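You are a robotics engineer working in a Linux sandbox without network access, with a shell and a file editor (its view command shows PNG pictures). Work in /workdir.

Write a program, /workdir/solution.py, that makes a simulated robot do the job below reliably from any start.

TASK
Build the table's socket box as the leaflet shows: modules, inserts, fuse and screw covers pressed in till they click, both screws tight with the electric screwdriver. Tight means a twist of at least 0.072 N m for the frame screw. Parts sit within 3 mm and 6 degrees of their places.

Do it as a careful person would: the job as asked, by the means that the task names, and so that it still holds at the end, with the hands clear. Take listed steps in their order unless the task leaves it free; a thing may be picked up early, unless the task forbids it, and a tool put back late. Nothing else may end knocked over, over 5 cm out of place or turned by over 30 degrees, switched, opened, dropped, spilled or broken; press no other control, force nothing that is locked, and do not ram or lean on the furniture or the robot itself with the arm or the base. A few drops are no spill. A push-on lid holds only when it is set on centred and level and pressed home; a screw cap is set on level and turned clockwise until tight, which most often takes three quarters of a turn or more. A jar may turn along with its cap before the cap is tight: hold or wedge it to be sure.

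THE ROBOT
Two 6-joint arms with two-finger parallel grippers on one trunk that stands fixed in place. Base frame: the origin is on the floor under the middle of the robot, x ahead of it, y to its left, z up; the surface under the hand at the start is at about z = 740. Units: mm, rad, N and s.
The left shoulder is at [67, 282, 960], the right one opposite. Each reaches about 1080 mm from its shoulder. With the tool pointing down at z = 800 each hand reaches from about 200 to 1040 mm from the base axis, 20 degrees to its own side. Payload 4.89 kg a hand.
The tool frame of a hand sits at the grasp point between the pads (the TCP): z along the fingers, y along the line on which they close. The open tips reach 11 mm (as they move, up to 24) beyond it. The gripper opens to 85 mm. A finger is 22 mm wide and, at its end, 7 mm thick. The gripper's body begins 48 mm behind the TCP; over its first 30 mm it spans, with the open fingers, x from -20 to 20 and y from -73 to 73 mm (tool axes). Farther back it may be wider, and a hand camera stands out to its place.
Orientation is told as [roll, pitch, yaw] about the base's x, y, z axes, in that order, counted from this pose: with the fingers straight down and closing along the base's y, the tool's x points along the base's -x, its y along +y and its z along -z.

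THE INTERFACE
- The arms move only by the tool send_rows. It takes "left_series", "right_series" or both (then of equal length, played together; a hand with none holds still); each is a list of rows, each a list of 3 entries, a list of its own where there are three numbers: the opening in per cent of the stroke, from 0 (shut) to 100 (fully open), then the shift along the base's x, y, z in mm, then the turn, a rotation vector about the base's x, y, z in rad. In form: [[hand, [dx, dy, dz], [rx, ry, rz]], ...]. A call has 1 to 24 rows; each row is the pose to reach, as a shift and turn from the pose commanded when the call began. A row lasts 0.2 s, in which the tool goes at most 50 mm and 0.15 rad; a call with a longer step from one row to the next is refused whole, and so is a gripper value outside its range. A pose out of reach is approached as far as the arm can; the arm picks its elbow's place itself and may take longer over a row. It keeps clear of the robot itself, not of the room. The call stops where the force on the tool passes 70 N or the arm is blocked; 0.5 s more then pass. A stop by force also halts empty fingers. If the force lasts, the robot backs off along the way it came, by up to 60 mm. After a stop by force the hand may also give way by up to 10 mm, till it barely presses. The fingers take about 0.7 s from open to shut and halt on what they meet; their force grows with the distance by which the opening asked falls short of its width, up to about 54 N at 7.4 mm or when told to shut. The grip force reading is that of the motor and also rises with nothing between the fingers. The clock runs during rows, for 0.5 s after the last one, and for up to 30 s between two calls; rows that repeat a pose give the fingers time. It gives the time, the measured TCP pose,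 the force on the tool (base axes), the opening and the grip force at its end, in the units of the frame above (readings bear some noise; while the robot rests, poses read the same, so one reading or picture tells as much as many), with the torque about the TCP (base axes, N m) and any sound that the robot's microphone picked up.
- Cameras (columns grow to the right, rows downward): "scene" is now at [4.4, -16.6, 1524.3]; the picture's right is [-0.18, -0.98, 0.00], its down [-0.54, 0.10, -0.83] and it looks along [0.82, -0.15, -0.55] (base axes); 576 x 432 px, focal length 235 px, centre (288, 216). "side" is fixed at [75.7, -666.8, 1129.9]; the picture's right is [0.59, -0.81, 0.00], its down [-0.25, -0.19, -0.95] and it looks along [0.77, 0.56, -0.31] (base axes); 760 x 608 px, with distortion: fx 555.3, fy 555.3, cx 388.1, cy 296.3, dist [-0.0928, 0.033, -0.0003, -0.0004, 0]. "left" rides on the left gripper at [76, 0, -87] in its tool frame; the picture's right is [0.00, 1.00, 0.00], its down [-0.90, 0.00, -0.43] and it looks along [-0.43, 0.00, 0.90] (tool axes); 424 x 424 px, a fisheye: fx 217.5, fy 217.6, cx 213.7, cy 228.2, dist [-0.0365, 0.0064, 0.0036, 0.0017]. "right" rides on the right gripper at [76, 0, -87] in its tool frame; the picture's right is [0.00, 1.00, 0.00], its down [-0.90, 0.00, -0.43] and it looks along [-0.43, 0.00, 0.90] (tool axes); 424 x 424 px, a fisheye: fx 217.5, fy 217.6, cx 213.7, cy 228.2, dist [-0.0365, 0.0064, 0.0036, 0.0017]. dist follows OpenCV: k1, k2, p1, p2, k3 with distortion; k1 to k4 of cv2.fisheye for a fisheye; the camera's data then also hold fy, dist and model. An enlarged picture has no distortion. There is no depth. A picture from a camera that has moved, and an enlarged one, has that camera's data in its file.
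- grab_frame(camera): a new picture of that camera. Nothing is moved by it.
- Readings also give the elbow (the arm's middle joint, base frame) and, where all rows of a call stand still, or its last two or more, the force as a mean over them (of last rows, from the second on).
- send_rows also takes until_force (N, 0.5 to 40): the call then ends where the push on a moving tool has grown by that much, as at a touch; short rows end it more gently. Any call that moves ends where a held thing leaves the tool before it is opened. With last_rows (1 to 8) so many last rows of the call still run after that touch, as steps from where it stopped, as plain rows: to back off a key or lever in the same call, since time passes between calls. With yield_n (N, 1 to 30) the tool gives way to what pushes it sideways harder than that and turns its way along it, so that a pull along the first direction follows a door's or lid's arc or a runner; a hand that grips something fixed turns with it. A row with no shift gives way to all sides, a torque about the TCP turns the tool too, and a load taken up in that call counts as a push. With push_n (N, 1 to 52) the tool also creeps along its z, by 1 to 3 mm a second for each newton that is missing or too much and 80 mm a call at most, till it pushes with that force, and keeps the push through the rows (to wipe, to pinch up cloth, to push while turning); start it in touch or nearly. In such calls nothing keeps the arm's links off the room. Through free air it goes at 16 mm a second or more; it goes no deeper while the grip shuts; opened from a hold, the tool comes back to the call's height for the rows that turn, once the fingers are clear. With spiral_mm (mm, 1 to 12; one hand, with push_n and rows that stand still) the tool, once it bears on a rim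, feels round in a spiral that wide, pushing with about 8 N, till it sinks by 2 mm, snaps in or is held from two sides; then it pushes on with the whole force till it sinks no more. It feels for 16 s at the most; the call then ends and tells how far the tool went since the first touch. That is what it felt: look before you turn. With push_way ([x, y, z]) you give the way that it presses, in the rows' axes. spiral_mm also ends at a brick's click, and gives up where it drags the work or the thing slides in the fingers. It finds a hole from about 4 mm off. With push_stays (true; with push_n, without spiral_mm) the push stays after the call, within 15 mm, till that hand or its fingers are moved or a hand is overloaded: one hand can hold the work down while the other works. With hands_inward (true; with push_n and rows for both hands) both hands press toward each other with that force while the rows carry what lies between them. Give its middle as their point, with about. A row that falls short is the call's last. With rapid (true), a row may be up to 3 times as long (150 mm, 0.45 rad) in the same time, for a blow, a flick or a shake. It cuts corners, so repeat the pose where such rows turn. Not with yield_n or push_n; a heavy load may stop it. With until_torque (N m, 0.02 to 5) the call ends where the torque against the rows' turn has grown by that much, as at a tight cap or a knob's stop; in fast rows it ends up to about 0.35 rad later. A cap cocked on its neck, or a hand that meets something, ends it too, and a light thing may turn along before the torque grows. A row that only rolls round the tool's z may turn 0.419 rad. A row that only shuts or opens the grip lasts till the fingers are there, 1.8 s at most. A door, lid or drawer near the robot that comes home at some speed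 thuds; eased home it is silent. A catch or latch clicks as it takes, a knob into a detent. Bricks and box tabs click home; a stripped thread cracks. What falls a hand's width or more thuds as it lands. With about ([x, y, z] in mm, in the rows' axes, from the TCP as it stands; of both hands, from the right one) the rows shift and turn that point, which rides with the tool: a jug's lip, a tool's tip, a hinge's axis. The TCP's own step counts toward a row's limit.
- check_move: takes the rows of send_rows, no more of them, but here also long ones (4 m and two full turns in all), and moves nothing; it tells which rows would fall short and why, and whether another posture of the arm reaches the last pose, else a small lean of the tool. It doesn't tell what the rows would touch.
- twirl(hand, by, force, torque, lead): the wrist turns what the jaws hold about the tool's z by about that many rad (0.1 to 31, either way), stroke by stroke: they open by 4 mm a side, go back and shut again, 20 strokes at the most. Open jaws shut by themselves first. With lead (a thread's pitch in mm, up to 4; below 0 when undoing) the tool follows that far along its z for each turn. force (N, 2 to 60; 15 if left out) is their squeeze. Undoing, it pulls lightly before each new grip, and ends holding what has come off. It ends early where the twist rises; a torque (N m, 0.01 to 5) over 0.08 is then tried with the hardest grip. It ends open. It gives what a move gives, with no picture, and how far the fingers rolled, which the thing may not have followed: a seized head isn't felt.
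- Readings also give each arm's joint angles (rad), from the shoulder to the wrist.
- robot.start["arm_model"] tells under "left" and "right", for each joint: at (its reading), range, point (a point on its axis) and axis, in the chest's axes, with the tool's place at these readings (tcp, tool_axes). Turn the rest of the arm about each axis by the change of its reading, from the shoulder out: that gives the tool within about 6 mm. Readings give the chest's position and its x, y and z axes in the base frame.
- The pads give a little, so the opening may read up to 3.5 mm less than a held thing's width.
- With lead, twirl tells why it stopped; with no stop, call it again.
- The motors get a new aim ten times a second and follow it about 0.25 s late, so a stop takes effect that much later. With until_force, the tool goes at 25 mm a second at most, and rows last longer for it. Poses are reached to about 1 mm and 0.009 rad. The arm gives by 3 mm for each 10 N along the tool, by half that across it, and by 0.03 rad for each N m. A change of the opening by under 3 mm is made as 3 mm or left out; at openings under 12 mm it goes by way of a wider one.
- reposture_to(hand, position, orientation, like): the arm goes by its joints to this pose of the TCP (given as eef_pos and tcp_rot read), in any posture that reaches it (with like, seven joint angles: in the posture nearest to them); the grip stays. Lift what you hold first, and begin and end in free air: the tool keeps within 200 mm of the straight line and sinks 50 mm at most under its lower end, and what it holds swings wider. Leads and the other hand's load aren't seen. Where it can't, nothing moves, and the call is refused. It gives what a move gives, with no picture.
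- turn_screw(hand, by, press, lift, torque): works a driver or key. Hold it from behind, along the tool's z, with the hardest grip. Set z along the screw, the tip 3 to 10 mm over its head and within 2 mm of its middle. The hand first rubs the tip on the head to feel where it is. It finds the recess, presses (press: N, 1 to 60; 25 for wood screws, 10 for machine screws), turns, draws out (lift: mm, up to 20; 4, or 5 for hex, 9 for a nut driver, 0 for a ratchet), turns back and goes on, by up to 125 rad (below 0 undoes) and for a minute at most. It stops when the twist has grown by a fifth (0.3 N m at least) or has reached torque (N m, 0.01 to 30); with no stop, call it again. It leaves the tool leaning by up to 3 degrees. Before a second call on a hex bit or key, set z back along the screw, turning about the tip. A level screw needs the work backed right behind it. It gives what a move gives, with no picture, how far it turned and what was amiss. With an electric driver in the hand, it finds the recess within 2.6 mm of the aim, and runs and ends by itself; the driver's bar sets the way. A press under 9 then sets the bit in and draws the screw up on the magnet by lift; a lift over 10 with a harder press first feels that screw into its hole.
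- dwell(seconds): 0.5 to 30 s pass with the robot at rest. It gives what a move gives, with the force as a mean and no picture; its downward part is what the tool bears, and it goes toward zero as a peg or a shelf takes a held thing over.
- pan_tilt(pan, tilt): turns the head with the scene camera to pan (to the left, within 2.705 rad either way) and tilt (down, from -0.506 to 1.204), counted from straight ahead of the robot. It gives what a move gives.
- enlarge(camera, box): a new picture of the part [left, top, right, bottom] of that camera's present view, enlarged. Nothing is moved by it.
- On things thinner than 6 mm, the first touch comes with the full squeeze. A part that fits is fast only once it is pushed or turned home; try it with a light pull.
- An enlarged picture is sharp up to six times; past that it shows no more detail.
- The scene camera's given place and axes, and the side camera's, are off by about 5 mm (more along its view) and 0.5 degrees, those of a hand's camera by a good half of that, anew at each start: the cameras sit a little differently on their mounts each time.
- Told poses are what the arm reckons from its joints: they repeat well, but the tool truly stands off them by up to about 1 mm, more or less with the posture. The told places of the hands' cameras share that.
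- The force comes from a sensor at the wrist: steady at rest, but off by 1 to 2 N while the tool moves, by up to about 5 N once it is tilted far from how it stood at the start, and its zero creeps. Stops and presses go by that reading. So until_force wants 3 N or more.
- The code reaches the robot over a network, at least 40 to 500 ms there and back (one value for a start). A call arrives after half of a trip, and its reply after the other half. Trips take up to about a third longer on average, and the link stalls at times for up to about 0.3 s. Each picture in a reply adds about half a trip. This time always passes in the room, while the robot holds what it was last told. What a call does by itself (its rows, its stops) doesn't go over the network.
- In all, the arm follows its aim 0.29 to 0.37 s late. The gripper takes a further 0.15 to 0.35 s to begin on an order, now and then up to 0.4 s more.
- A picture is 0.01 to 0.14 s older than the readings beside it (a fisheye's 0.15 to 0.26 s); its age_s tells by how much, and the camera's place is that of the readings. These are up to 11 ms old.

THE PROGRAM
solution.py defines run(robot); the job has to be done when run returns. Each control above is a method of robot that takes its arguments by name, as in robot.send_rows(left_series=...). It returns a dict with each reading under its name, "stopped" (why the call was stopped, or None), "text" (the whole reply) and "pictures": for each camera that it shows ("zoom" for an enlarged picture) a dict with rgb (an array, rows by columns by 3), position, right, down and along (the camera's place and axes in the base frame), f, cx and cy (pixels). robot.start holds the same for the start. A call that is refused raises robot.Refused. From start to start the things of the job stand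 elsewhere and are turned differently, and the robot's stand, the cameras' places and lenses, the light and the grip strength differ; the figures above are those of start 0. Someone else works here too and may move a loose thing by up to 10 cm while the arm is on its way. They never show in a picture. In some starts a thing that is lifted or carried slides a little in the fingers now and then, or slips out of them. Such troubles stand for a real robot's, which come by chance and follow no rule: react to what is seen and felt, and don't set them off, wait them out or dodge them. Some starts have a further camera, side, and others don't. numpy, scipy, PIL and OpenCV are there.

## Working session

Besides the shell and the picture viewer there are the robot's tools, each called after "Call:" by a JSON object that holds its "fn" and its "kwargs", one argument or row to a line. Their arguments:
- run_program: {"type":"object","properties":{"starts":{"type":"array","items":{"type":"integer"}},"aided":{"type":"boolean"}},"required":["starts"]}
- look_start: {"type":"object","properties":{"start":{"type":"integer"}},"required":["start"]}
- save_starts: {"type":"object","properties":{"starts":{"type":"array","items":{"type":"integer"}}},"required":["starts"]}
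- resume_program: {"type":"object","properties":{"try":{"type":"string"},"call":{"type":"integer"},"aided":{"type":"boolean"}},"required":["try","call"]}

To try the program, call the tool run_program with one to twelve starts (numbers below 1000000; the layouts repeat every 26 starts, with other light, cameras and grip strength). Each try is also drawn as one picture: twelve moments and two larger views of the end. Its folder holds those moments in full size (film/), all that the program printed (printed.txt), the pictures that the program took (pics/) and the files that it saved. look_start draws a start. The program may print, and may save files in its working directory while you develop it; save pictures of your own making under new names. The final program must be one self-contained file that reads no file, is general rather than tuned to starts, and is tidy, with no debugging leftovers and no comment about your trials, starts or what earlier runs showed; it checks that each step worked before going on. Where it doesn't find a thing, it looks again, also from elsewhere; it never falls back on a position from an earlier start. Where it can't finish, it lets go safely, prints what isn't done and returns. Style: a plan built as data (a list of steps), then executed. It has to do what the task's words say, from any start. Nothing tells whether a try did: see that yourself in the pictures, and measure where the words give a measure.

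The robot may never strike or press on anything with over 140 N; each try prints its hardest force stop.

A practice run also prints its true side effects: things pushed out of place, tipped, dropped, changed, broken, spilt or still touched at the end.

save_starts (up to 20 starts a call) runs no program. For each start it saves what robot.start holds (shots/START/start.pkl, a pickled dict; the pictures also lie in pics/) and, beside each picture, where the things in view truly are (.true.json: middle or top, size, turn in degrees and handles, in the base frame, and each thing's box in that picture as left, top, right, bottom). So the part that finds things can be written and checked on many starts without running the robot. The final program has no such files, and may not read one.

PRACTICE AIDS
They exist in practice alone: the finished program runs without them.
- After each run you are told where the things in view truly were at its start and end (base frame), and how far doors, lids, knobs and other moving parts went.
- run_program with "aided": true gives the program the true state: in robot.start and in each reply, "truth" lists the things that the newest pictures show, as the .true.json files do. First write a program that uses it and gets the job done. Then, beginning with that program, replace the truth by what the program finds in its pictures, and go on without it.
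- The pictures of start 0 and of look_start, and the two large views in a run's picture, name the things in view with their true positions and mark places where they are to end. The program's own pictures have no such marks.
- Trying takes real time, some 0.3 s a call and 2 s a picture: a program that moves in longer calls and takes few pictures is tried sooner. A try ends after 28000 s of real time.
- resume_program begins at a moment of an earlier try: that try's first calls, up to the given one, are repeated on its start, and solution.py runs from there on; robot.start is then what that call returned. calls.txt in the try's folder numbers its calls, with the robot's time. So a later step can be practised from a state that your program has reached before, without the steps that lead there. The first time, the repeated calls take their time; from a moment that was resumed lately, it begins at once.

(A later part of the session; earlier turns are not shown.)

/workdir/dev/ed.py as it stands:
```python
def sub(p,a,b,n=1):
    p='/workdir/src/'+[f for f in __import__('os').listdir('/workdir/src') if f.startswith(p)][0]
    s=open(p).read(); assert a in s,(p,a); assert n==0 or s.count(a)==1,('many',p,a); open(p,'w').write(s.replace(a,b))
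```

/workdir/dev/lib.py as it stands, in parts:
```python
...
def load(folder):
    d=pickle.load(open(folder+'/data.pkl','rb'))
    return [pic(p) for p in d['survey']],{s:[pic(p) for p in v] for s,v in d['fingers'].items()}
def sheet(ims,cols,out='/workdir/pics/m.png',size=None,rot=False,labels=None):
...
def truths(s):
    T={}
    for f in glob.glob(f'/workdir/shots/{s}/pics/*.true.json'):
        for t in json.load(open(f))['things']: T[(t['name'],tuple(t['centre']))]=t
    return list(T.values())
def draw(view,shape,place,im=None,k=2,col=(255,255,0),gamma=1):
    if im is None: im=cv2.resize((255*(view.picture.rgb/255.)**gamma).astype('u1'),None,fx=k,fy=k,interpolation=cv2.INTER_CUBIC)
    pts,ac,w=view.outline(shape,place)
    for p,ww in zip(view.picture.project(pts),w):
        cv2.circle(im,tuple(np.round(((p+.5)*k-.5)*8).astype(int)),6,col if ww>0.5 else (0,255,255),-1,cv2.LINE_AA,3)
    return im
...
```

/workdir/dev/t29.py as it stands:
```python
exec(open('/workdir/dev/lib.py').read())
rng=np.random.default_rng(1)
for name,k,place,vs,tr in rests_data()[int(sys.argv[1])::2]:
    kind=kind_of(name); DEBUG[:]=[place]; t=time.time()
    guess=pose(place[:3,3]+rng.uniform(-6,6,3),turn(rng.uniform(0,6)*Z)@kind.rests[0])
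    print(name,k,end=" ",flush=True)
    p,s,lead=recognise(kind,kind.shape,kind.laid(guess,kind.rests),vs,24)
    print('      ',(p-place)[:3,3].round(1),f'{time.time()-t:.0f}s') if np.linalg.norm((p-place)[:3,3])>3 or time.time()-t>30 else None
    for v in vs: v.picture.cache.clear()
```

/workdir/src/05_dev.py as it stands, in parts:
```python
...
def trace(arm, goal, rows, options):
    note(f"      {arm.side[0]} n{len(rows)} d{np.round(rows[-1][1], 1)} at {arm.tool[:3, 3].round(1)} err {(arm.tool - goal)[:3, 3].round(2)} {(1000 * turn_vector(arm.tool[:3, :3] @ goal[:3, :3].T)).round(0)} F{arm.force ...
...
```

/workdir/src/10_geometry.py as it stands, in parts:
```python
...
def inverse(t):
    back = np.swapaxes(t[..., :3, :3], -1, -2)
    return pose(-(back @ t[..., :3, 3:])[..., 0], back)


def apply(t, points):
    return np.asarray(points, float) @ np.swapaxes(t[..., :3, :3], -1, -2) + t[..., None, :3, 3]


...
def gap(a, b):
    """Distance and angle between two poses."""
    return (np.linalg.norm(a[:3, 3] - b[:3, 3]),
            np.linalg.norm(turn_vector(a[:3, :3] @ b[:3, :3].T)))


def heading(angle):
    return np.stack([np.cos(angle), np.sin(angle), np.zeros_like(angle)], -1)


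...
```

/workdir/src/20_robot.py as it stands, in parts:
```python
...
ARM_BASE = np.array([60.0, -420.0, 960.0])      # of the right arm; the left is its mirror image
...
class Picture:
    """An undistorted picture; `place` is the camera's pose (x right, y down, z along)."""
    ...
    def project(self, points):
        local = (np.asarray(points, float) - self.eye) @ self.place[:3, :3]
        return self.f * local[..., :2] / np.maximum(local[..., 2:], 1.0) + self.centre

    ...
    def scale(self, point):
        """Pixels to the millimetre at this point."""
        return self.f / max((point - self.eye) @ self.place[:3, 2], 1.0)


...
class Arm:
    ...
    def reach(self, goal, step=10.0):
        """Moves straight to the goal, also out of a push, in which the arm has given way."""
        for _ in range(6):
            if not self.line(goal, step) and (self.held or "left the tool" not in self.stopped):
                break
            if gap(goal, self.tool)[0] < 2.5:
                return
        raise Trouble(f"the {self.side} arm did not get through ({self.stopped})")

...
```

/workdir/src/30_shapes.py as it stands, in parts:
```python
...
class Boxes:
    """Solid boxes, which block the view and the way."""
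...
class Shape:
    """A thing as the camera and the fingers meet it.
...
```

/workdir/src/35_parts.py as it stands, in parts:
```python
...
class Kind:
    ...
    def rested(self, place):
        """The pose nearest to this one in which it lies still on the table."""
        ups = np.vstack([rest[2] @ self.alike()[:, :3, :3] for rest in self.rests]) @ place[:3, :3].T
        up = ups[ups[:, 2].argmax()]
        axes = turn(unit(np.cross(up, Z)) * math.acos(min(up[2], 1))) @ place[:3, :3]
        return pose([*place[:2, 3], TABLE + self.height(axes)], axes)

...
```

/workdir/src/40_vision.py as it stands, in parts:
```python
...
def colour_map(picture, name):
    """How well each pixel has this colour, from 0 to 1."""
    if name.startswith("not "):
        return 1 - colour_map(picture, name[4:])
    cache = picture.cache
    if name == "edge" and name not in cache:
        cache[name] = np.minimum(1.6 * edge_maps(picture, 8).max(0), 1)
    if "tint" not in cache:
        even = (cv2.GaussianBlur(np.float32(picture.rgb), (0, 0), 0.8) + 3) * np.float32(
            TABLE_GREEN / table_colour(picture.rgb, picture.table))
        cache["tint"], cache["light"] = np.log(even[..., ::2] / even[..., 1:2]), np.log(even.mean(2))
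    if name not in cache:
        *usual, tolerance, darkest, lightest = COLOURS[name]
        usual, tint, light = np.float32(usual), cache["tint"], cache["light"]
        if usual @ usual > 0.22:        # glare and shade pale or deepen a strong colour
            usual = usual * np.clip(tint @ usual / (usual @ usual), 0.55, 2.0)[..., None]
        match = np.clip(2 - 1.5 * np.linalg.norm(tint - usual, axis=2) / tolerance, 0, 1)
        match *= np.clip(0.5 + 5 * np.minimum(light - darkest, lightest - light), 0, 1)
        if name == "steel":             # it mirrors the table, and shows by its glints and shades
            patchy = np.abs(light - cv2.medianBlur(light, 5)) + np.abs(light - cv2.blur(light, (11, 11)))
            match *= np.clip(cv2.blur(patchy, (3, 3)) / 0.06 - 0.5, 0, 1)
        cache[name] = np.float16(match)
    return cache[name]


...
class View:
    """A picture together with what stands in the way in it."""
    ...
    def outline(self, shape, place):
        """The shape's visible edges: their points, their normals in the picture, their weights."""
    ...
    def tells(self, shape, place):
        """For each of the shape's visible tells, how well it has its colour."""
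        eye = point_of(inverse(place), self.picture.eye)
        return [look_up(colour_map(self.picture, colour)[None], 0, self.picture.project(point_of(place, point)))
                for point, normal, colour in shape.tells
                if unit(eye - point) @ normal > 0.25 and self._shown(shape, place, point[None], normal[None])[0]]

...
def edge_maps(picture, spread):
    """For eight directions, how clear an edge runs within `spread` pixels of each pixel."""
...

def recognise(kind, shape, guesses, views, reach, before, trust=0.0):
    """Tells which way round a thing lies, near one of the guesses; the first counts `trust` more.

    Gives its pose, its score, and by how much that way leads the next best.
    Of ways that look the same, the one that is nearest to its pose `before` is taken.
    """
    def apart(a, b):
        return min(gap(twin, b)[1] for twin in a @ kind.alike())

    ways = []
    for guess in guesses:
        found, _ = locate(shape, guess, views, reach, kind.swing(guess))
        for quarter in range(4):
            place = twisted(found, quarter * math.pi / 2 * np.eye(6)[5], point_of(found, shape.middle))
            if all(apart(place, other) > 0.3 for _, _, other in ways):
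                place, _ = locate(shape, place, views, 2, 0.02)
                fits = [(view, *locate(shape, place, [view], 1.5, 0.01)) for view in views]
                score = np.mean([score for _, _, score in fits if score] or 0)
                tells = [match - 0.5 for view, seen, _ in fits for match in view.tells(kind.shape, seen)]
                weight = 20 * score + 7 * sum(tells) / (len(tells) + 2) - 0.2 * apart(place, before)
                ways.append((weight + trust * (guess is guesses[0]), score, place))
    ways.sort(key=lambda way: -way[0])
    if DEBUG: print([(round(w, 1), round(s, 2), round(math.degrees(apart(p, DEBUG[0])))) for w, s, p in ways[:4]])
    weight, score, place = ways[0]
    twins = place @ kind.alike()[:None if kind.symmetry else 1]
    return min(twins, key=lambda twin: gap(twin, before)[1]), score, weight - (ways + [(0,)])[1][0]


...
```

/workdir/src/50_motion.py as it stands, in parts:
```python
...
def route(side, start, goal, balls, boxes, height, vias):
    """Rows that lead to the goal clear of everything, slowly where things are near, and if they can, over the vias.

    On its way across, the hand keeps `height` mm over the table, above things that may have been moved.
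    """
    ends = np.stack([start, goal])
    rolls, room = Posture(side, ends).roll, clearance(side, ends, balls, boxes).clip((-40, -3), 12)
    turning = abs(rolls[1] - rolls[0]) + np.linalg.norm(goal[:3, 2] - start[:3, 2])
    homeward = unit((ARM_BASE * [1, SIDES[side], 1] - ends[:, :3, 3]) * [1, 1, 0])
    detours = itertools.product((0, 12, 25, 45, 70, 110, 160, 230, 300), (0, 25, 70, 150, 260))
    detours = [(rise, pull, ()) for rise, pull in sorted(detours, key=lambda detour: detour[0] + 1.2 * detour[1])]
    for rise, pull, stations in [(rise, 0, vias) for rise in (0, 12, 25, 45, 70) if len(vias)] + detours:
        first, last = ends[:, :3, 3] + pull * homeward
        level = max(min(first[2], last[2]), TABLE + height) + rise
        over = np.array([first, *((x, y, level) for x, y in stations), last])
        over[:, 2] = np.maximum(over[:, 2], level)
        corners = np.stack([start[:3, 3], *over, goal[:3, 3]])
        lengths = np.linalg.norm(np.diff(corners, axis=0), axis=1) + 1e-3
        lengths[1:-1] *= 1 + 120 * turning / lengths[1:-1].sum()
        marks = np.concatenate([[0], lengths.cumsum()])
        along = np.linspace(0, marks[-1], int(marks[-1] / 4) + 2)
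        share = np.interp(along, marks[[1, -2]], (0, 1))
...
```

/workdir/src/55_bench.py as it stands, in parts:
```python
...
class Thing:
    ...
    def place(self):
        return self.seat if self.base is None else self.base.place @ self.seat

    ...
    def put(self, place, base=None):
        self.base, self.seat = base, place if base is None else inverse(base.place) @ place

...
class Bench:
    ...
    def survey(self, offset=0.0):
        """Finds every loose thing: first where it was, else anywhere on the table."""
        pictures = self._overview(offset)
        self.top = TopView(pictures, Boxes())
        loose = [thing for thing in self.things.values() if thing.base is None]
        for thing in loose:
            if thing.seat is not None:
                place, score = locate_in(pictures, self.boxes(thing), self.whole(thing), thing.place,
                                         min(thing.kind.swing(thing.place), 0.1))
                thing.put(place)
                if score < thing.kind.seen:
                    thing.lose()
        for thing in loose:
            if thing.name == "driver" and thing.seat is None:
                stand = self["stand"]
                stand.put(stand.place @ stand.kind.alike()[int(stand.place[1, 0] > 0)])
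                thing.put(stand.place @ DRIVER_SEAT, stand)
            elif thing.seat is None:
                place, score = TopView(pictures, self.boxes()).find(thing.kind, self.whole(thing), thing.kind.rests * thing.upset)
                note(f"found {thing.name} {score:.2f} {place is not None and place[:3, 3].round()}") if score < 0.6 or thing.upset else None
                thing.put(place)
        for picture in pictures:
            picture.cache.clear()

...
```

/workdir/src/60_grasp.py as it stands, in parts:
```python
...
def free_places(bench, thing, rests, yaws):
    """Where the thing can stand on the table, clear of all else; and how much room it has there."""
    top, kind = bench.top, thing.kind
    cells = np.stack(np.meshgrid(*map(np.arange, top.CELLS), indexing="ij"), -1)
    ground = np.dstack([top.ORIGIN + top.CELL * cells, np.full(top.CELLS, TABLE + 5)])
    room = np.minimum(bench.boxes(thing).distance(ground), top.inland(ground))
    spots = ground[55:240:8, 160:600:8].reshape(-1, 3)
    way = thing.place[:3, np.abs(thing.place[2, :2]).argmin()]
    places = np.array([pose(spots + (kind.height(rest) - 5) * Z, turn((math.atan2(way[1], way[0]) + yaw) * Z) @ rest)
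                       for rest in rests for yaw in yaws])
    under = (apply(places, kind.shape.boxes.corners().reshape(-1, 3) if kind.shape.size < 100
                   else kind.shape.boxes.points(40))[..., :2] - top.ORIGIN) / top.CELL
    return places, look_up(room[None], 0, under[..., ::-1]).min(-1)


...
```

```bash
cd /workdir; python3 - <<'EOF'
exec(open('/workdir/dev/lib.py').read())
for s in range(26):
    T={t['name']:t for t in truths(s)}
    h=T['socket box housing']; c=np.array(h['centre']); u=heading(np.radians(h['yaw']))
    ends=[c+k*155*u for k in (-1,1)]; ends.sort(key=lambda e:-e[1])
    print(s,c.round(0),round(h['yaw']),'left screw from right base',round(np.linalg.norm((ends[0]-ARM_BASE)[:2])),'far',round(max(np.linalg.norm(np.abs((c+k*179*u+m*28*np.cross(u,Z))[:2])-np.abs(ARM_BASE[:2])) for k in np.linspace(-1,1,9) for m in (-1,1))))
EOF
for r in runs/04[5-7]*; do echo -n "$r "; ls $r | grep '^ck' | tr '\n' ' ' | cut -c1-80; echo; done
```

```text
0 [987. -77. 760.] -95 left screw from right base 1064 far 1046
1 [838. 114. 760.] -73 left screw from right base 1001 far 940
2 [809. -59. 760.] -87 left screw from right base 903 far 875
3 [865.  67. 760.] 86 left screw from right base 1038 far 921
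4 [831. -35. 760.] -89 left screw from right base 939 far 897
5 [811. -48. 760.] -96 left screw from right base 930 far 886
6 [796.  59. 760.] -94 left screw from right base 979 far 863
7 [797. -79. 760.] -88 left screw from right base 884 far 865
8 [782.  17. 760.] 78 left screw from right base 957 far 854
9 [830. 100. 760.] -90 left screw from right base 1024 far 897
10 [868. -61. 760.] -107 left screw from right base 993 far 951
11 [831.  51. 760.] -92 left screw from right base 997 far 899
12 [838.  79. 760.] -88 left screw from right base 1012 far 907
13 [836.   3. 760.] -92 left screw from right base 972 far 906
14 [815. -22. 760.] 91 left screw from right base 934 far 879
15 [812.  65. 760.] 91 left screw from right base 985 far 877
16 [ 843. -102.  760.] -86 left screw from right base 905 far 903
17 [830. 100. 760.] -90 left screw from right base 1024 far 897
18 [831.  27. 760.] -89 left screw from right base 976 far 895
19 [796.  80. 760.] -90 left screw from right base 985 far 867
20 [791.  -4. 760.] 91 left screw from right base 925 far 866
21 [830. 100. 760.] -90 left screw from right base 1024 far 897
22 [880.  50. 760.] -90 left screw from right base 1031 far 944
23 [805. 134. 760.] -82 left screw from right base 1012 far 894
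24 [826.  80. 760.] -88 left screw from right base 1004 far 897
25 [884. -76. 760.] -93 left screw from right base 970 far 949
runs/045_start0 ck108.pkl ck184.pkl ck34.pkl ck81.pkl 

runs/045_start1 ck198.pkl ck34.pkl ck61.pkl ck87.pkl 

runs/045_start2 ck119.pkl ck146.pkl ck173.pkl ck200.pkl ck298.pkl ck34.pkl ck430.pkl ck62.pkl ck

runs/045_start3 ck118.pkl ck34.pkl 

runs/046_start10 
runs/046_start14 
runs/046_start15 
runs/046_start4 
runs/046_start8 
runs/046_start9 
runs/047_start0 ck112.pkl ck221.pkl ck34.pkl ck82.pkl 

runs/047_start1 ck117.pkl ck143.pkl ck169.pkl ck197.pkl ck34.pkl ck437.pkl ck62.pkl ck90.pkl 

runs/047_start10 ck1116.pkl ck1130.pkl ck1161.pkl ck117.pkl ck1201.pkl ck145.pkl ck171.pkl ck255.

runs/047_start11 ck123.pkl ck148.pkl ck173.pkl ck200.pkl ck301.pkl ck34.pkl ck593.pkl ck63.pkl ck

runs/047_start12 ck108.pkl ck133.pkl ck161.pkl ck188.pkl ck266.pkl ck34.pkl ck491.pkl ck80.pkl 

runs/047_start2 ck1022.pkl ck1043.pkl ck1055.pkl ck1086.pkl ck1123.pkl ck120.pkl ck147.pkl ck174

runs/047_start3 ck118.pkl ck147.pkl ck174.pkl ck199.pkl ck34.pkl ck488.pkl ck62.pkl ck797.pkl ck

runs/047_start4 ck196.pkl ck226.pkl ck255.pkl ck281.pkl ck307.pkl ck332.pkl ck34.pkl ck518.pkl 

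runs/047_start5 ck121.pkl ck146.pkl ck173.pkl ck199.pkl ck34.pkl ck402.pkl ck65.pkl ck93.pkl 

runs/047_start7 ck115.pkl ck140.pkl ck166.pkl ck191.pkl ck315.pkl ck34.pkl ck605.pkl ck62.pkl ck

runs/047_start8 ck107.pkl ck135.pkl ck161.pkl ck192.pkl ck217.pkl ck34.pkl ck509.pkl ck62.pkl 

runs/047_start9 ck113.pkl ck140.pkl ck166.pkl ck247.pkl ck34.pkl ck500.pkl ck59.pkl ck85.pkl 
```

```bash
cd /workdir; cat > /tmp/p1.py <<'EOF'
exec(open('/workdir/dev/ed.py').read())
sub('40','''        cache[name] = np.minimum(1.6 * edge_maps(picture, 8).max(0), 1)
''','''        smooth = cv2.GaussianBlur(np.float32(picture.rgb), (0, 0), 1.8)
        span = np.linalg.norm(cv2.morphologyEx(smooth, cv2.MORPH_GRADIENT, np.ones((9, 9))), axis=2)
        cache[name] = np.clip(span / (smooth.mean(2) + 40) / 0.15 - 0.45, 0, 1)
''')
sub('40','''def recognise(kind, shape, guesses, views, reach, before, trust=0.0):
    """Tells which way round a thing lies, near one of the guesses; the first counts `trust` more.

    Gives its pose, its score, and by how much that way leads the next best.
    Of ways that look the same, the one that is nearest to its pose `before` is taken.
    """
    def apart(a, b):
        return min(gap(twin, b)[1] for twin in a @ kind.alike())

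    ways = []
''','''def recognise(kind, shape, guesses, views, reach, before, trust=0.0):
    """Tells which way round a thing lies, near one of the guesses; the first counts `trust` more.

    Gives its pose, its score, and how sure that way is: by its lead over the next best, and by its tells.
    Of ways that look the same, the one that is nearest to its pose `before` is taken.
    """
    def apart(a, b):
        return min(gap(twin, b)[1] for twin in a @ alike)

    laden = len(shape.edges) > len(kind.shape.edges)
    ways, alike = [], kind.alike()[:1 if laden else None]
''')
sub('40','for _, _, other in ways):','for *_, other in ways):')
sub('40','''ways.append((weight + trust * (guess is guesses[0]), score, place))''','''ways.append((weight + trust * (guess is guesses[0]), score, 10 * np.mean(tells or 1), place))''')
sub('40','for w, s, p in ways[:4]','for w, s, _, p in ways[:4]')
sub('40','''    weight, score, place = ways[0]
    twins = place @ kind.alike()[:None if kind.symmetry else 1]
    return min(twins, key=lambda twin: gap(twin, before)[1]), score, weight - (ways + [(0,)])[1][0]
''','''    weight, score, telling, place = ways[0]
    twins = place @ alike[:None if kind.symmetry else 1]
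    return min(twins, key=lambda twin: gap(twin, before)[1]), score, min(weight - (ways + [(0,)])[1][0], telling)
''')
sub('55','''        thing.put(place)
        thing.upset, thing.last''','''        thing.put(kind.rested(place))
        thing.upset, thing.last''')
sub('20','for _ in range(6):\n            if not self.line','for _ in range(10):\n            if not self.line')
# route
sub('50','''    detours = itertools.product((0, 12, 25, 45, 70, 110, 160, 230, 300), (0, 25, 70, 150, 260))
    detours = [(rise, pull, ()) for rise, pull in sorted(detours, key=lambda detour: detour[0] + 1.2 * detour[1])]
    for rise, pull, stations in [(rise, 0, vias) for rise in (0, 12, 25, 45, 70) if len(vias)] + detours:
        first, last = ends[:, :3, 3] + pull * homeward
''','''    pulls = [(0, 0)] + [pair for pull in (25, 70, 150, 260) for pair in ((pull, pull), (pull, 0), (0, pull))]
    detours = sorted(itertools.product((0, 12, 25, 45, 70, 110, 160, 230, 300), pulls, [()]),
                     key=lambda detour: detour[0] + 1.2 * max(detour[1]))
    for rise, pull, stations in [(rise, (0, 0), vias) for rise in (0, 12, 25, 45, 70) if len(vias)] + detours:
        first, last = ends[:, :3, 3] + np.array(pull)[:, None] * homeward
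''')
sub('60','way = thing.place[:3, np.abs(thing.place[2, :2]).argmin()]','way = thing.place[:3, int(abs(thing.place[2, 0]) > 0.7)]')
EOF
python3 /tmp/p1.py; sed -i 's/recognise(kind,kind.shape,kind.laid(guess,kind.rests),vs,24)/recognise(kind,kind.shape,kind.laid(guess,kind.rests),vs,24,guess)/; s/if np.linalg.norm((p-place)\[:3,3\])>3 or time.time()-t>30 else None/if np.linalg.norm((p-place)[:3,3])>3 or time.time()-t>30 else None; print("   lead",round(lead,1)) if lead<1.2 else None/' dev/t29.py; (python3 dev/t29.py 0 > /tmp/a0.txt 2>&1 &) ; timeout 560 python3 dev/t29.py 1 > /tmp/a1.txt 2>&1; cat /tmp/a0.txt /tmp/a1.txt | cut -c1-120
```

```text
charger 0 [(np.float64(21.5), np.float64(0.93), 0), (np.float64(14.5), np.float64(0.76), 180), (np.float64(14.5), np.flo
charger 2 [(np.float64(20.8), np.float64(0.92), 0), (np.float64(16.0), np.float64(0.89), 90), (np.float64(15.1), np.floa
yellow insert 0 [(np.float64(21.1), np.float64(0.93), 1), (np.float64(16.2), np.float64(0.77), 90), (np.float64(15.0), n
yellow insert 2 [(np.float64(20.5), np.float64(0.9), 0), (np.float64(17.3), np.float64(0.74), 90), (np.float64(14.1), np
grey carrier 0 [(np.float64(19.7), np.float64(0.83), 1), (np.float64(12.2), np.float64(0.64), 179), (np.float64(12.2), n
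grey carrier 2 [(np.float64(17.8), np.float64(0.77), 0), (np.float64(14.3), np.float64(0.75), 90), (np.float64(13.8), np
purple insert 0 [(np.float64(18.6), np.float64(0.82), 1), (np.float64(17.9), np.float64(0.8), 90), (np.float64(14.9), np
   lead 0.6
purple insert 2 [(np.float64(19.5), np.float64(0.86), 0), (np.float64(15.7), np.float64(0.74), 90), (np.float64(13.6), n
cover 2 0 [(np.float64(18.4), np.float64(0.92), 6), (np.float64(17.7), np.float64(0.92), 180), (np.float64(9.8), np.floa
   lead 0.7
grommet 1 [(np.float64(18.0), np.float64(0.92), 180), (np.float64(17.9), np.float64(0.92), 0), (np.float64(11.8), np.flo
   lead 0.0
grommet 4 [(np.float64(17.4), np.float64(0.89), 90), (np.float64(14.3), np.float64(0.73), 121), (np.float64(13.3), np.fl
       [6.2 2.3 5.6] 11s
grommet 7 [(np.float64(14.9), np.float64(0.76), 119), (np.float64(14.5), np.float64(0.76), 180), (np.float64(12.0), np.f
       [-15.8   0.9  -5.5] 10s
   lead 0.4
beige carrier 1 [(np.float64(18.5), np.float64(0.8), 0), (np.float64(13.8), np.float64(0.77), 90), (np.float64(13.6), np
beige carrier 3 [(np.float64(15.5), np.float64(0.81), 90), (np.float64(15.5), np.float64(0.81), 0), (np.float64(11.7), n
   lead 0.0
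inlet 1 [(np.float64(14.3), np.float64(0.73), 1), (np.float64(14.1), np.float64(0.73), 180), (np.float64(11.3), np.float
   lead 0.2
inlet 4 [(np.float64(16.7), np.float64(0.72), 0), (np.float64(12.0), np.float64(0.62), 180), (np.float64(11.5), np.float
blue insert 0 [(np.float64(18.7), np.float64(0.8), 1), (np.float64(15.0), np.float64(0.68), 90), (np.float64(13.6), np.f
cover 1 0 [(np.float64(18.4), np.float64(0.92), 2), (np.float64(17.7), np.float64(0.92), 180), (np.float64(10.3), np.flo
   lead 0.7
switch 1 [(np.float64(17.9), np.float64(0.83), 0), (np.float64(15.1), np.float64(0.78), 120), (np.float64(15.0), np.floa
switch 4 [(np.float64(18.3), np.float64(0.86), 0), (np.float64(15.7), np.float64(0.82), 180), (np.float64(15.7), np.floa
switch 3 [(np.float64(15.1), np.float64(0.78), 179), (np.float64(15.0), np.float64(0.78), 91), (np.float64(15.0), np.flo
       [-3.4  4.8 -0.8] 18s
   lead 0.1
mains 1 0 [(np.float64(19.9), np.float64(0.88), 0), (np.float64(18.0), np.float64(0.88), 90), (np.float64(16.0), np.floa
mains 1 2 [(np.float64(16.6), np.float64(0.82), 0), (np.float64(15.8), np.float64(0.82), 90), (np.float64(15.1), np.floa
   lead 0.7
fuse 0 [(np.float64(19.5), np.float64(0.86), 0), (np.float64(12.3), np.float64(0.77), 180), (np.float64(6.7), np.float64
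green insert 1 [(np.float64(18.9), np.float64(0.82), 1), (np.float64(14.6), np.float64(0.62), 89), (np.float64(12.3), np
green insert 3 charger 1 [(np.float64(20.5), np.float64(0.9), 0), (np.float64(14.8), np.float64(0.77), 120), (np.float64
charger 3 [(np.float64(17.9), np.float64(0.92), 90), (np.float64(17.8), np.float64(0.92), 0), (np.float64(13.8), np.floa
   lead 0.0
yellow insert 1 [(np.float64(20.9), np.float64(0.9), 0), (np.float64(15.1), np.float64(0.64), 90), (np.float64(11.3), np
yellow insert 3 [(np.float64(21.0), np.float64(0.93), 0), (np.float64(15.5), np.float64(0.65), 90), (np.float64(14.8), n
grey carrier 1 [(np.float64(17.5), np.float64(0.75), 0), (np.float64(13.4), np.float64(0.7), 90), (np.float64(13.2), np.
grey carrier 3 [(np.float64(15.2), np.float64(0.79), 0), (np.float64(15.2), np.float64(0.79), 90), (np.float64(12.1), np
   lead 0.0
purple insert 1 [(np.float64(19.1), np.float64(0.82), 1), (np.float64(14.5), np.float64(0.68), 86), (np.float64(11.3), n
purple insert 3 [(np.float64(19.8), np.float64(0.86), 2), (np.float64(14.5), np.float64(0.6), 89), (np.float64(13.4), np
grommet 0 [(np.float64(18.1), np.float64(0.93), 1), (np.float64(13.1), np.float64(0.66), 180), (np.float64(12.2), np.flo
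grommet 2 [(np.float64(18.2), np.float64(0.92), 90), (np.float64(17.9), np.float64(0.92), 180), (np.float64(13.9), np.fl
       [-1.8 23.4 -7.6] 10s
   lead 0.3
grommet 6 [(np.float64(18.1), np.float64(0.92), 180), (np.float64(17.8), np.float64(0.92), 61), (np.float64(11.8), np.fl
       [-3.9  1.7 -5.5] 10s
   lead 0.3
beige carrier 0 [(np.float64(20.3), np.float64(0.86), 0), (np.float64(12.9), np.float64(0.67), 180), (np.float64(12.8), 
beige carrier 2 [(np.float64(18.1), np.float64(0.79), 0), (np.float64(15.3), np.float64(0.77), 90), (np.float64(13.5), n
inlet 0 [(np.float64(19.8), np.float64(0.88), 1), (np.float64(14.5), np.float64(0.88), 180), (np.float64(12.3), np.float
inlet 2 [(np.float64(15.0), np.float64(0.7), 0), (np.float64(13.4), np.float64(0.68), 90), (np.float64(12.6), np.float64
inlet 5 [(np.float64(14.4), np.float64(0.68), 0), (np.float64(13.4), np.float64(0.68), 90), (np.float64(13.1), np.float6
   lead 1.0
blue insert 1 [(np.float64(17.2), np.float64(0.72), 0), (np.float64(13.1), np.float64(0.53), 90), (np.float64(10.1), np.
switch 0 [(np.float64(21.1), np.float64(0.9), 1), (np.float64(13.2), np.float64(0.69), 180), (np.float64(13.2), np.float
switch 2 [(np.float64(17.5), np.float64(0.83), 0), (np.float64(15.5), np.float64(0.82), 90), (np.float64(15.3), np.float
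switch 5 [(np.float64(17.8), np.float64(0.84), 0), (np.float64(15.3), np.float64(0.79), 180), (np.float64(15.3), np.floa
screw 1 0 [(np.float64(12.6), np.float64(0.65), 0), (np.float64(9.8), np.float64(0.5), 162), (np.float64(7.8), np.float6
mains 1 1 [(np.float64(16.9), np.float64(0.83), 0), (np.float64(16.4), np.float64(0.83), 90), (np.float64(14.6), np.floa
   lead 0.6
mains 1 3 [(np.float64(18.0), np.float64(0.93), 5), (np.float64(18.0), np.float64(0.93), 85), (np.float64(14.0), np.floa
       [26.1 -3.7 -0.8] 12s
   lead 0.0
green insert 0 [(np.float64(20.6), np.float64(0.91), 0), (np.float64(17.3), np.float64(0.75), 90), (np.float64(14.8), np
green insert 2 [(np.float64(19.8), np.float64(0.87), 0), (np.float64(16.8), np.float64(0.73), 90), (np.float64(13.7), np
       [-2.3 -1.5 -1.4] 7s
```

```bash
cd /workdir; cat > dev/t34.py <<'EOF'
exec(open('/workdir/dev/lib.py').read())
import re
def rp(run,n):
    d=pickle.load(open(f'runs/{run}/d{n:03d}.pkl','rb'))
    v=View(Picture(**d['picture'])); v.blockers=Boxes(*d['blockers']); s=Shape(1); s.edges,s.spots,s.colours,s.boxes=d['edges'].astype(float),d['spots'].astype(float),d['colours'],Boxes(*d['boxes'])
    return v,s,d['guess'],d['place'],d['label']
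if __name__=='__main__':
    ims=[]
    for run,n in [('047_start2',45),('047_start3',36),('047_start3',63),('047_start3',108),('047_start11',28),('047_start11',86),('047_start10',65),('047_start10',44)]:
        v,s,g,p,l=rp(run,n)
        im=draw(v,s,g,k=2,col=(255,0,0),gamma=0.75); im=draw(v,s,p,im,k=2)
        c=np.int32(v.picture.project(g[:3,3])*2); r=200
        im=cv2.copyMakeBorder(im,r,r,r,r,0)[c[1]:c[1]+2*r,c[0]:c[0]+2*r]
        ims.append(im)
    sheet(ims,4,rot=True)
EOF
python3 dev/t34.py
```

```text
(no output)
```

View /workdir/pics/m.png

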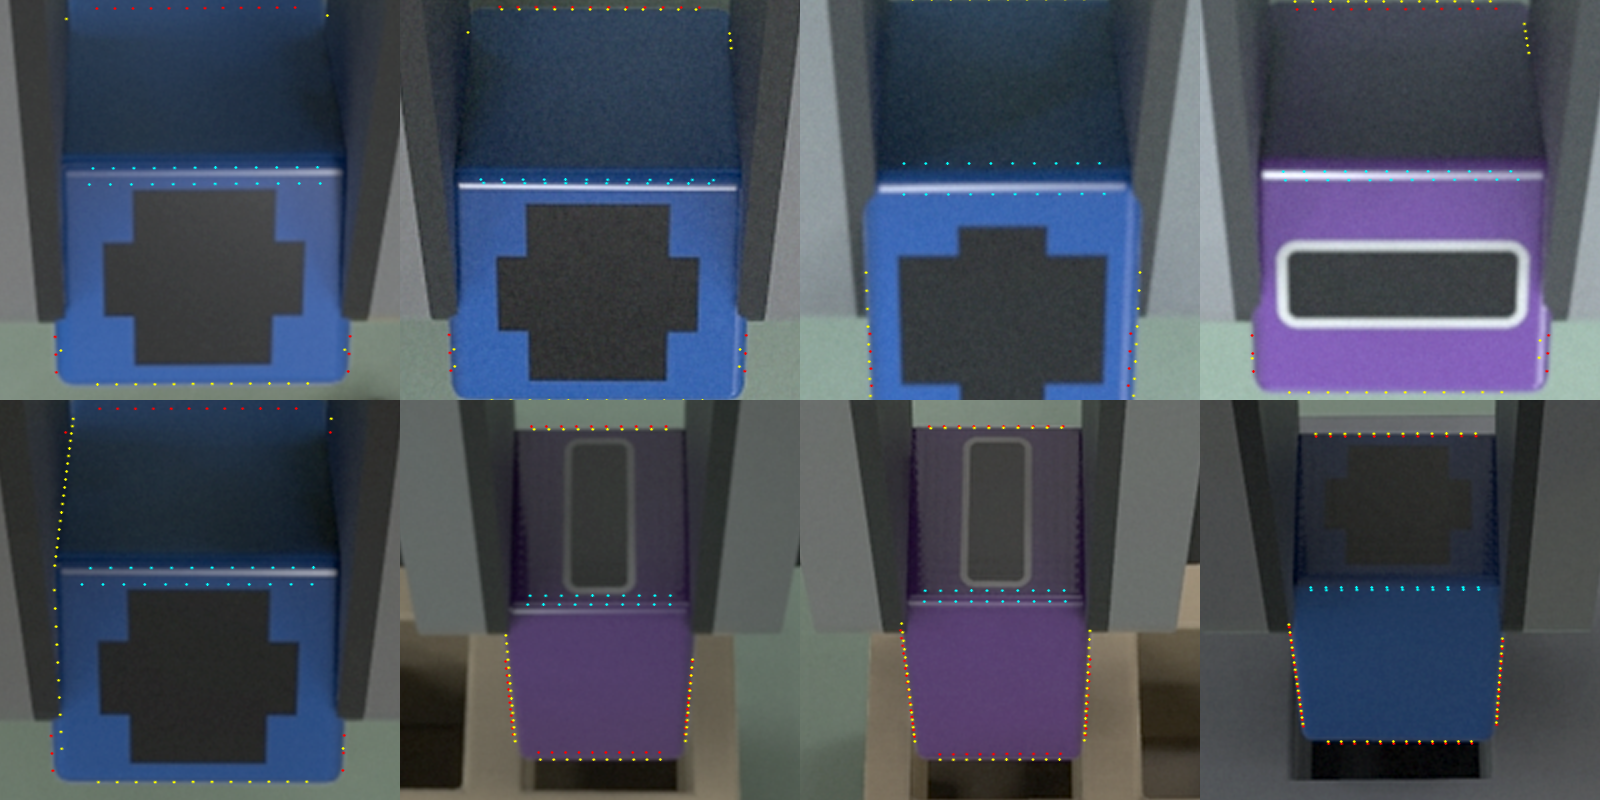

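```bash
cd /workdir; cat > dev/t35.py <<'EOF'
__name__='x'
exec(open('/workdir/dev/t34.py').read())
rows=[]
for f in sorted(glob.glob('runs/047_start*/trace.txt')):
    run=f.split('/')[1]
    for m in re.finditer(r'#(\d+) held (\S+) \[(.*?)\] (\S+) ?(.*)$',open(f).read(),re.M):
        d=np.array(m.group(3).split(),float)
        if np.linalg.norm(d)>1.3 or abs(float(m.group(4)))>1.5:
            v,s,g,p,l=rp(run,int(m.group(1)))
            pts,ac,w=v.outline(s,g); q=apply(p@inverse(g),pts)
            off=((v.picture.project(q)-v.picture.project(pts))*ac).sum(1)/v.picture.scale(g[:3,3])
            print(run[4:],m.group(1),l,d,m.group(4),f'outline moves max {np.abs(off[w>.5]).max():.1f} rms {np.sqrt((off[w>.5]**2).mean()):.1f}',m.group(5))
EOF
python3 dev/t35.py
```

```text
start0 10 held grommet 0.97 [ 0.3 -0.   3.3] 1.5 outline moves max 2.5 rms 1.3 true-est [ 0.4 -0.8  1.3] tilt 1/2
start1 32 held blue insert 0.85 [-0.5 -0.  -0.2] 1.6 outline moves max 0.8 rms 0.5 true-est [-0.4  0.3 -1. ] tilt 179/2
start1 38 held blue insert 0.92 [2.5 0.1 0.2] 2.5 outline moves max 2.5 rms 1.5 true-est [20.4 -2.4 -7.8] tilt 108/2
start10 65 held purple insert 0.87 [-0.9  0.1  1.9] 4.0 outline moves max 0.5 rms 0.2 true-est [-1.6 -0.6  1.8] tilt 0/4
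start10 130 held screw 1 0.76 [0.3 0.2 1.1] -1.6 outline moves max 1.2 rms 0.6 true-est [0.3 0.3 0.7] tilt 1/2
start11 28 held blue insert 0.75 [-3.1 -0.3  2.7] -0.6 outline moves max 1.4 rms 1.0 true-est [-0.3  2.4  3.1] tilt 1/0
start11 39 held blue insert 0.86 [-1.1  0.1  1.9] 3.2 outline moves max 0.2 rms 0.1 true-est [-1.4  0.3  2.2] tilt 0/3
start11 52 held purple insert 0.89 [-1.1  0.2  1.9] 3.8 outline moves max 0.4 rms 0.2 true-est [-1.   0.7  2.8] tilt 1/3
start11 62 held purple insert 0.86 [-1.   0.1  1.6] 3.6 outline moves max 0.3 rms 0.2 true-est [-1.3  0.3  2.7] tilt 1/3
start11 74 held purple insert 0.73 [-0.6 -0.1  3.6] 1.2 outline moves max 1.7 rms 0.9 true-est [-1.9  0.6  4.7] tilt 1/2
start11 86 held purple insert 0.86 [-0.7 -0.1  1.9] 3.9 outline moves max 0.6 rms 0.3 true-est [-1.8  0.4  3.1] tilt 1/4
start12 46 held blue insert 0.68 [ 1.9 -0.1 -1.2] 0.0 outline moves max 1.1 rms 0.8 true-est [ 0.9 -0.6  2.2] tilt 0/0
start12 51 held blue insert 0.89 [-1.1 -0.   1.8] 3.5 outline moves max 0.2 rms 0.1 true-est [-1.1 -1.4  1.5] tilt 0/4
start2 45 held blue insert 0.73 [-3.  -0.1  2.4] -0.7 outline moves max 1.4 rms 1.0 true-est [-0.1  1.5  2.5] tilt 1/1
start2 54 held blue insert 0.88 [ 0.7 -0.2  0.3] 2.7 outline moves max 1.1 rms 0.6 true-est [0.1 0.4 1.5] tilt 1/2
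start2 68 held blue insert 0.87 [-0.5 -0.   1.2] 3.4 outline moves max 0.4 rms 0.2 true-est [-0.1  1.2  1.9] tilt 0/3
start2 112 held yellow insert 0.97 [ 0.1 -0.  -0.1] 2.4 outline moves max 0.3 rms 0.2 true-est [ 0.  -0.6  1.9] tilt 1/2
start3 36 held blue insert 0.85 [-2.4  0.1  3.3] -0.9 outline moves max 0.3 rms 0.3 true-est [-0.5 -1.9  2.6] tilt 1/1
start3 46 held blue insert 0.86 [-0.8 -0.1 -1.2] -2.2 outline moves max 1.7 rms 1.2 true-est [ 0.6 -1.6  2.2] tilt 180/2
start3 63 held blue insert 0.91 [ 2.6 -0.1 -2. ] -2.6 outline moves max 1.6 rms 1.0 true-est [ 0.4 -1.4  2.6] tilt 0/2
start3 74 held blue insert 0.83 [-0.9  0.   1.6] 3.1 outline moves max 0.3 rms 0.2 true-est [-0.5  0.3  3.4] tilt 1/3
start3 89 held purple insert 0.82 [-1.7  0.   2.1] 4.0 outline moves max 0.3 rms 0.2 true-est [-0.9 -0.6  2.8] tilt 0/4
start3 108 held purple insert 0.86 [-2.1  0.2  2. ] -0.6 outline moves max 0.9 rms 0.6 true-est [ 0.2 -2.1  2.6] tilt 1/1
start3 111 held purple insert 0.84 [-2.  -0.1  2.3] 3.7 outline moves max 0.5 rms 0.3 true-est [-0.6 -0.9  3.2] tilt 0/4
start3 123 held purple insert 0.81 [-1.1 -0.   1.6] 4.5 outline moves max 0.3 rms 0.2 true-est [-0.6 -1.   3.7] tilt 1/5
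start4 21 held inlet 0.88 [-2.7  0.  -3.7] -0.4 outline moves max 4.8 rms 3.3 true-est [ 0.5 -0.7  1.6] tilt 0/0
start4 33 held switch 0.83 [ 0.6 -0.   2.6] 1.6 outline moves max 2.7 rms 1.6 true-est [-0.4 -0.5  2.6] tilt 1/2
start5 7 held grommet 0.94 [-0.6 -0.   2.2] 2.2 outline moves max 1.1 rms 0.5 true-est [ 0.9 -1.   1.6] tilt 0/2
start7 76 held purple insert 0.84 [ 0.4 -0.  -0.6] -1.8 outline moves max 0.3 rms 0.3 true-est [-1.8  0.   1.5] tilt 0/2
start7 85 held purple insert 0.88 [-0.  -0.1  0.6] 2.7 outline moves max 0.5 rms 0.3 true-est [-0.2  0.5  2.2] tilt 1/2
start8 14 held switch 0.78 [-0.5  0.   4. ] -0.1 outline moves max 3.0 rms 1.7 true-est [-0.1 -0.2  2.3] tilt 0/0
start8 24 held mains 2 0.79 [-0.1 -0.1  2.5] -0.4 outline moves max 2.0 rms 1.3 true-est [0.2 0.  0.2] tilt 0/0
start8 55 held blue insert 0.84 [-1.3  0.1  0.5] 0.2 outline moves max 1.0 rms 0.8 true-est [-1.1  0.9  1.4] tilt 179/1
start9 17 held mains 1 0.78 [ 1.3 -0.1  4.8] 1.6 outline moves max 4.7 rms 3.1 true-est [ 0.3 -0.2  0.6] tilt 1/2
start9 45 held blue insert 0.87 [-0.3 -0.2  0.8] -1.6 outline moves max 0.3 rms 0.2 true-est [-0.3  2.2  2.9] tilt 1/2
start9 48 held blue insert 0.86 [-0.8  0.1  1.3] 3.8 outline moves max 0.3 rms 0.2 true-est [-1.4 -0.   2.3] tilt 0/3
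start9 60 held blue insert 0.89 [-1.2 -0.   2.1] 3.7 outline moves max 0.3 rms 0.2 true-est [-1.9  0.1  2.2] tilt 0/4
```

```bash
cd /workdir; grep -v '^      ' runs/047_start4/trace.txt | sed -n '1,48p' | cut -c1-150;  grep -v '^      ' runs/047_start9/trace.txt | grep -B4 -A6 '#17 held'| cut -c1-150; grep -v '^      ' runs/047_start0/trace.txt | grep -B4 -A3 '#10 held'| cut -c1-150
```

```text
  #0 inspect housing 0.82 lead 6.7 [ 0.6  0.2 -0.7] true-est [ 0.6 -1.   0.7] tilt 0/0
ck 34 1 fit in the inlet
  #1 inspect inlet 0.84 lead 6.8 [ 0.8  1.3 -0.3] true-est [ 0.4 -2.1  0.3] tilt 0/0
inlet: r w17 15>15 c0.5
  #2 confirm inlet 0.93 [ 0.5 -2.  -1. ]
  take: touched None floor 11.9 force [ 1. -0. -0.]
  take: width 16.7 force [ 1. -0. -0.] seat [-0.2 -0.4  0.6]
found inlet 0.82 [ 633. -397.  752.]
  #3 inspect inlet 0.84 lead 4.2 [-0.8 -1.1 -1.4] true-est [1.7 0.9 1.4] tilt 180/1
  #4 round inlet 0.43 lead 0.6 [-0.6 -0.8 -0.9] 
found inlet 0.79 [ 692. -387.  753.]
  #8 inspect inlet 0.87 lead 5.7 [-0.6 -1.4 -0.6] true-est [1.  1.1 0.6] tilt 180/0
  #9 round inlet 0.88 lead 1.3 [ 0.5 -0.7  0.6] true-est [-0.1  0.4 -0.6] tilt 180/180
inlet: r w30 -30>60 c5.0 via [ 734. -200.] z0
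  #13 confirm inlet 0.88 [ 0.2 -0.1 -0.8]
  take: touched None floor 9.2 force [ 1. -0.  0.]
  take: width 30.1 force [ 1. -0.  0.] seat [ 0.4  0.6 -0. ]
  #14 held 0.72 [0.  0.  0.2] 0.0 true-est [-0.1  1.1  0.8] tilt 90/90
  set down True -0.3
  #15 inspect inlet 0.91 lead 0.6 [-0.1  0.4 -0.4] true-est [ 0.3  0.6 -0.1] tilt 90/90
  #16 round inlet 0.72 lead 0.6 [-0.1  0.8 -1.2] true-est [0.3 0.2 0.7] tilt 90/90
inlet: r w30 60>-30 c2.3
  #20 confirm inlet 0.65 [-0.   5.6  0.1]
  take: touched -0.3 floor 2.7 force [ 1. -1.  1.]
  take: width 30.1 force [ 2. -1.  0.] seat [ 0.3  0.1 -0.2]
  #21 held 0.88 [-2.7  0.  -3.7] -0.4 true-est [ 0.5 -0.7  1.6] tilt 0/0
  #22 confirm housing 0.62 [ 0.7 -1.1 -0.8]
  line up [ 1.29 -1.55 -4.95] 0.008
  #23 held 0.86 [ 0. -0.  0.] 0.0 true-est [ 0.6 -0.6  1.1] tilt 1/0
  #24 confirm housing 0.59 [ 0.2  0.  -1. ]
  line up [ 0.38 -0.36  0.39] 0.007
  in: touched True sunk 0.6 of 6.7 force [ 1. -0.  2.] 
  push 1: sunk 0.5 moved [ 0.1 -0.1  0. ]  
  push 1: sunk 7.4 moved [-1.2  2.6 -6.8]  it sank and bears again, or i 
  press left lean 0: first -0.1, at 20 N -0.2 [-4.  2. 19.] 
ck 196 2 fit in the grommet
  #25 inspect grommet 0.93 lead 6.5 [ 1.8 -0.2 -0.1] true-est [-1.3 -0.7  0.1] tilt 0/0
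grommet: r w30 45>45 c1.9
  #26 confirm grommet 0.93 [-0.5 -0.4 -0.2]
  take: touched None floor 12.6 force [ 1. -0.  0.]
  take: width 30.1 force [ 1. -0.  0.] seat [-0.3  0.5 -0.3]
  #27 held 0.84 [-0.2  0.  -0.1] -0.0 true-est [-0.1  0.5 -0.4] tilt 0/0
  #28 confirm housing 0.90 [-0.1 -1.7  0.3]
  line up [ 0.91 -1.83  1.9 ] 0.002
  #29 held 0.88 [-0. -0. -0.] -0.0 true-est [-0.2  0.5  0.7] tilt 0/0
  #30 confirm housing 0.87 [ 0.2 -0.   1.4]
  line up [-0.36  0.21  1.07] 0.003
  in: touched False sunk 11.2 of 11.1 force [0. 0. 1.] 
mains 1: l w45 -15>-15 c0.3
  #16 confirm mains 1 0.83 [-0.3 -0.7 -0.4]
  take: touched None floor 29.0 force [-0. -0.  0.]
  take: width 44.9 force [-0. -0.  0.] seat [-0.2  0.5 -0.1]
  #17 held 0.78 [ 1.3 -0.1  4.8] 1.6 true-est [ 0.3 -0.2  0.6] tilt 1/2
  #18 confirm housing 0.83 [-0.4 -0.1 -0.3]
  line up [-0.47 -0.43  4.32] 0.034
  #19 held 0.69 [-0.  0. -0.] -0.0 true-est [-0.4  0.4  0.3] tilt 1/0
  #20 confirm housing 0.84 [ 0.2  0.1 -0.5]
  line up [-0.05  0.16 -0.14] 0.004
  in: touched True sunk 11.3 of 31.3 force [-1.  0.  0.] 
grommet: r w17 -15>-15 c0.5
  #9 confirm grommet 0.95 [ 0.8  0.1 -0.6]
  take: touched None floor 12.3 force [ 0. -1.  0.]
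  take: width 16.8 force [ 0. -1.  0.] seat [-0.3 -0.1 -0.6]
  #10 held 0.97 [ 0.3 -0.   3.3] 1.5 true-est [ 0.4 -0.8  1.3] tilt 1/2
  #11 confirm housing 0.84 [-1.1 -0.2 -0.3]
  line up [-1.31  0.01  2.96] 0.031
  #12 held 0.96 [ 0. -0.  0.] 0.0 true-est [-0.2 -0.5  1. ] tilt 1/0
```

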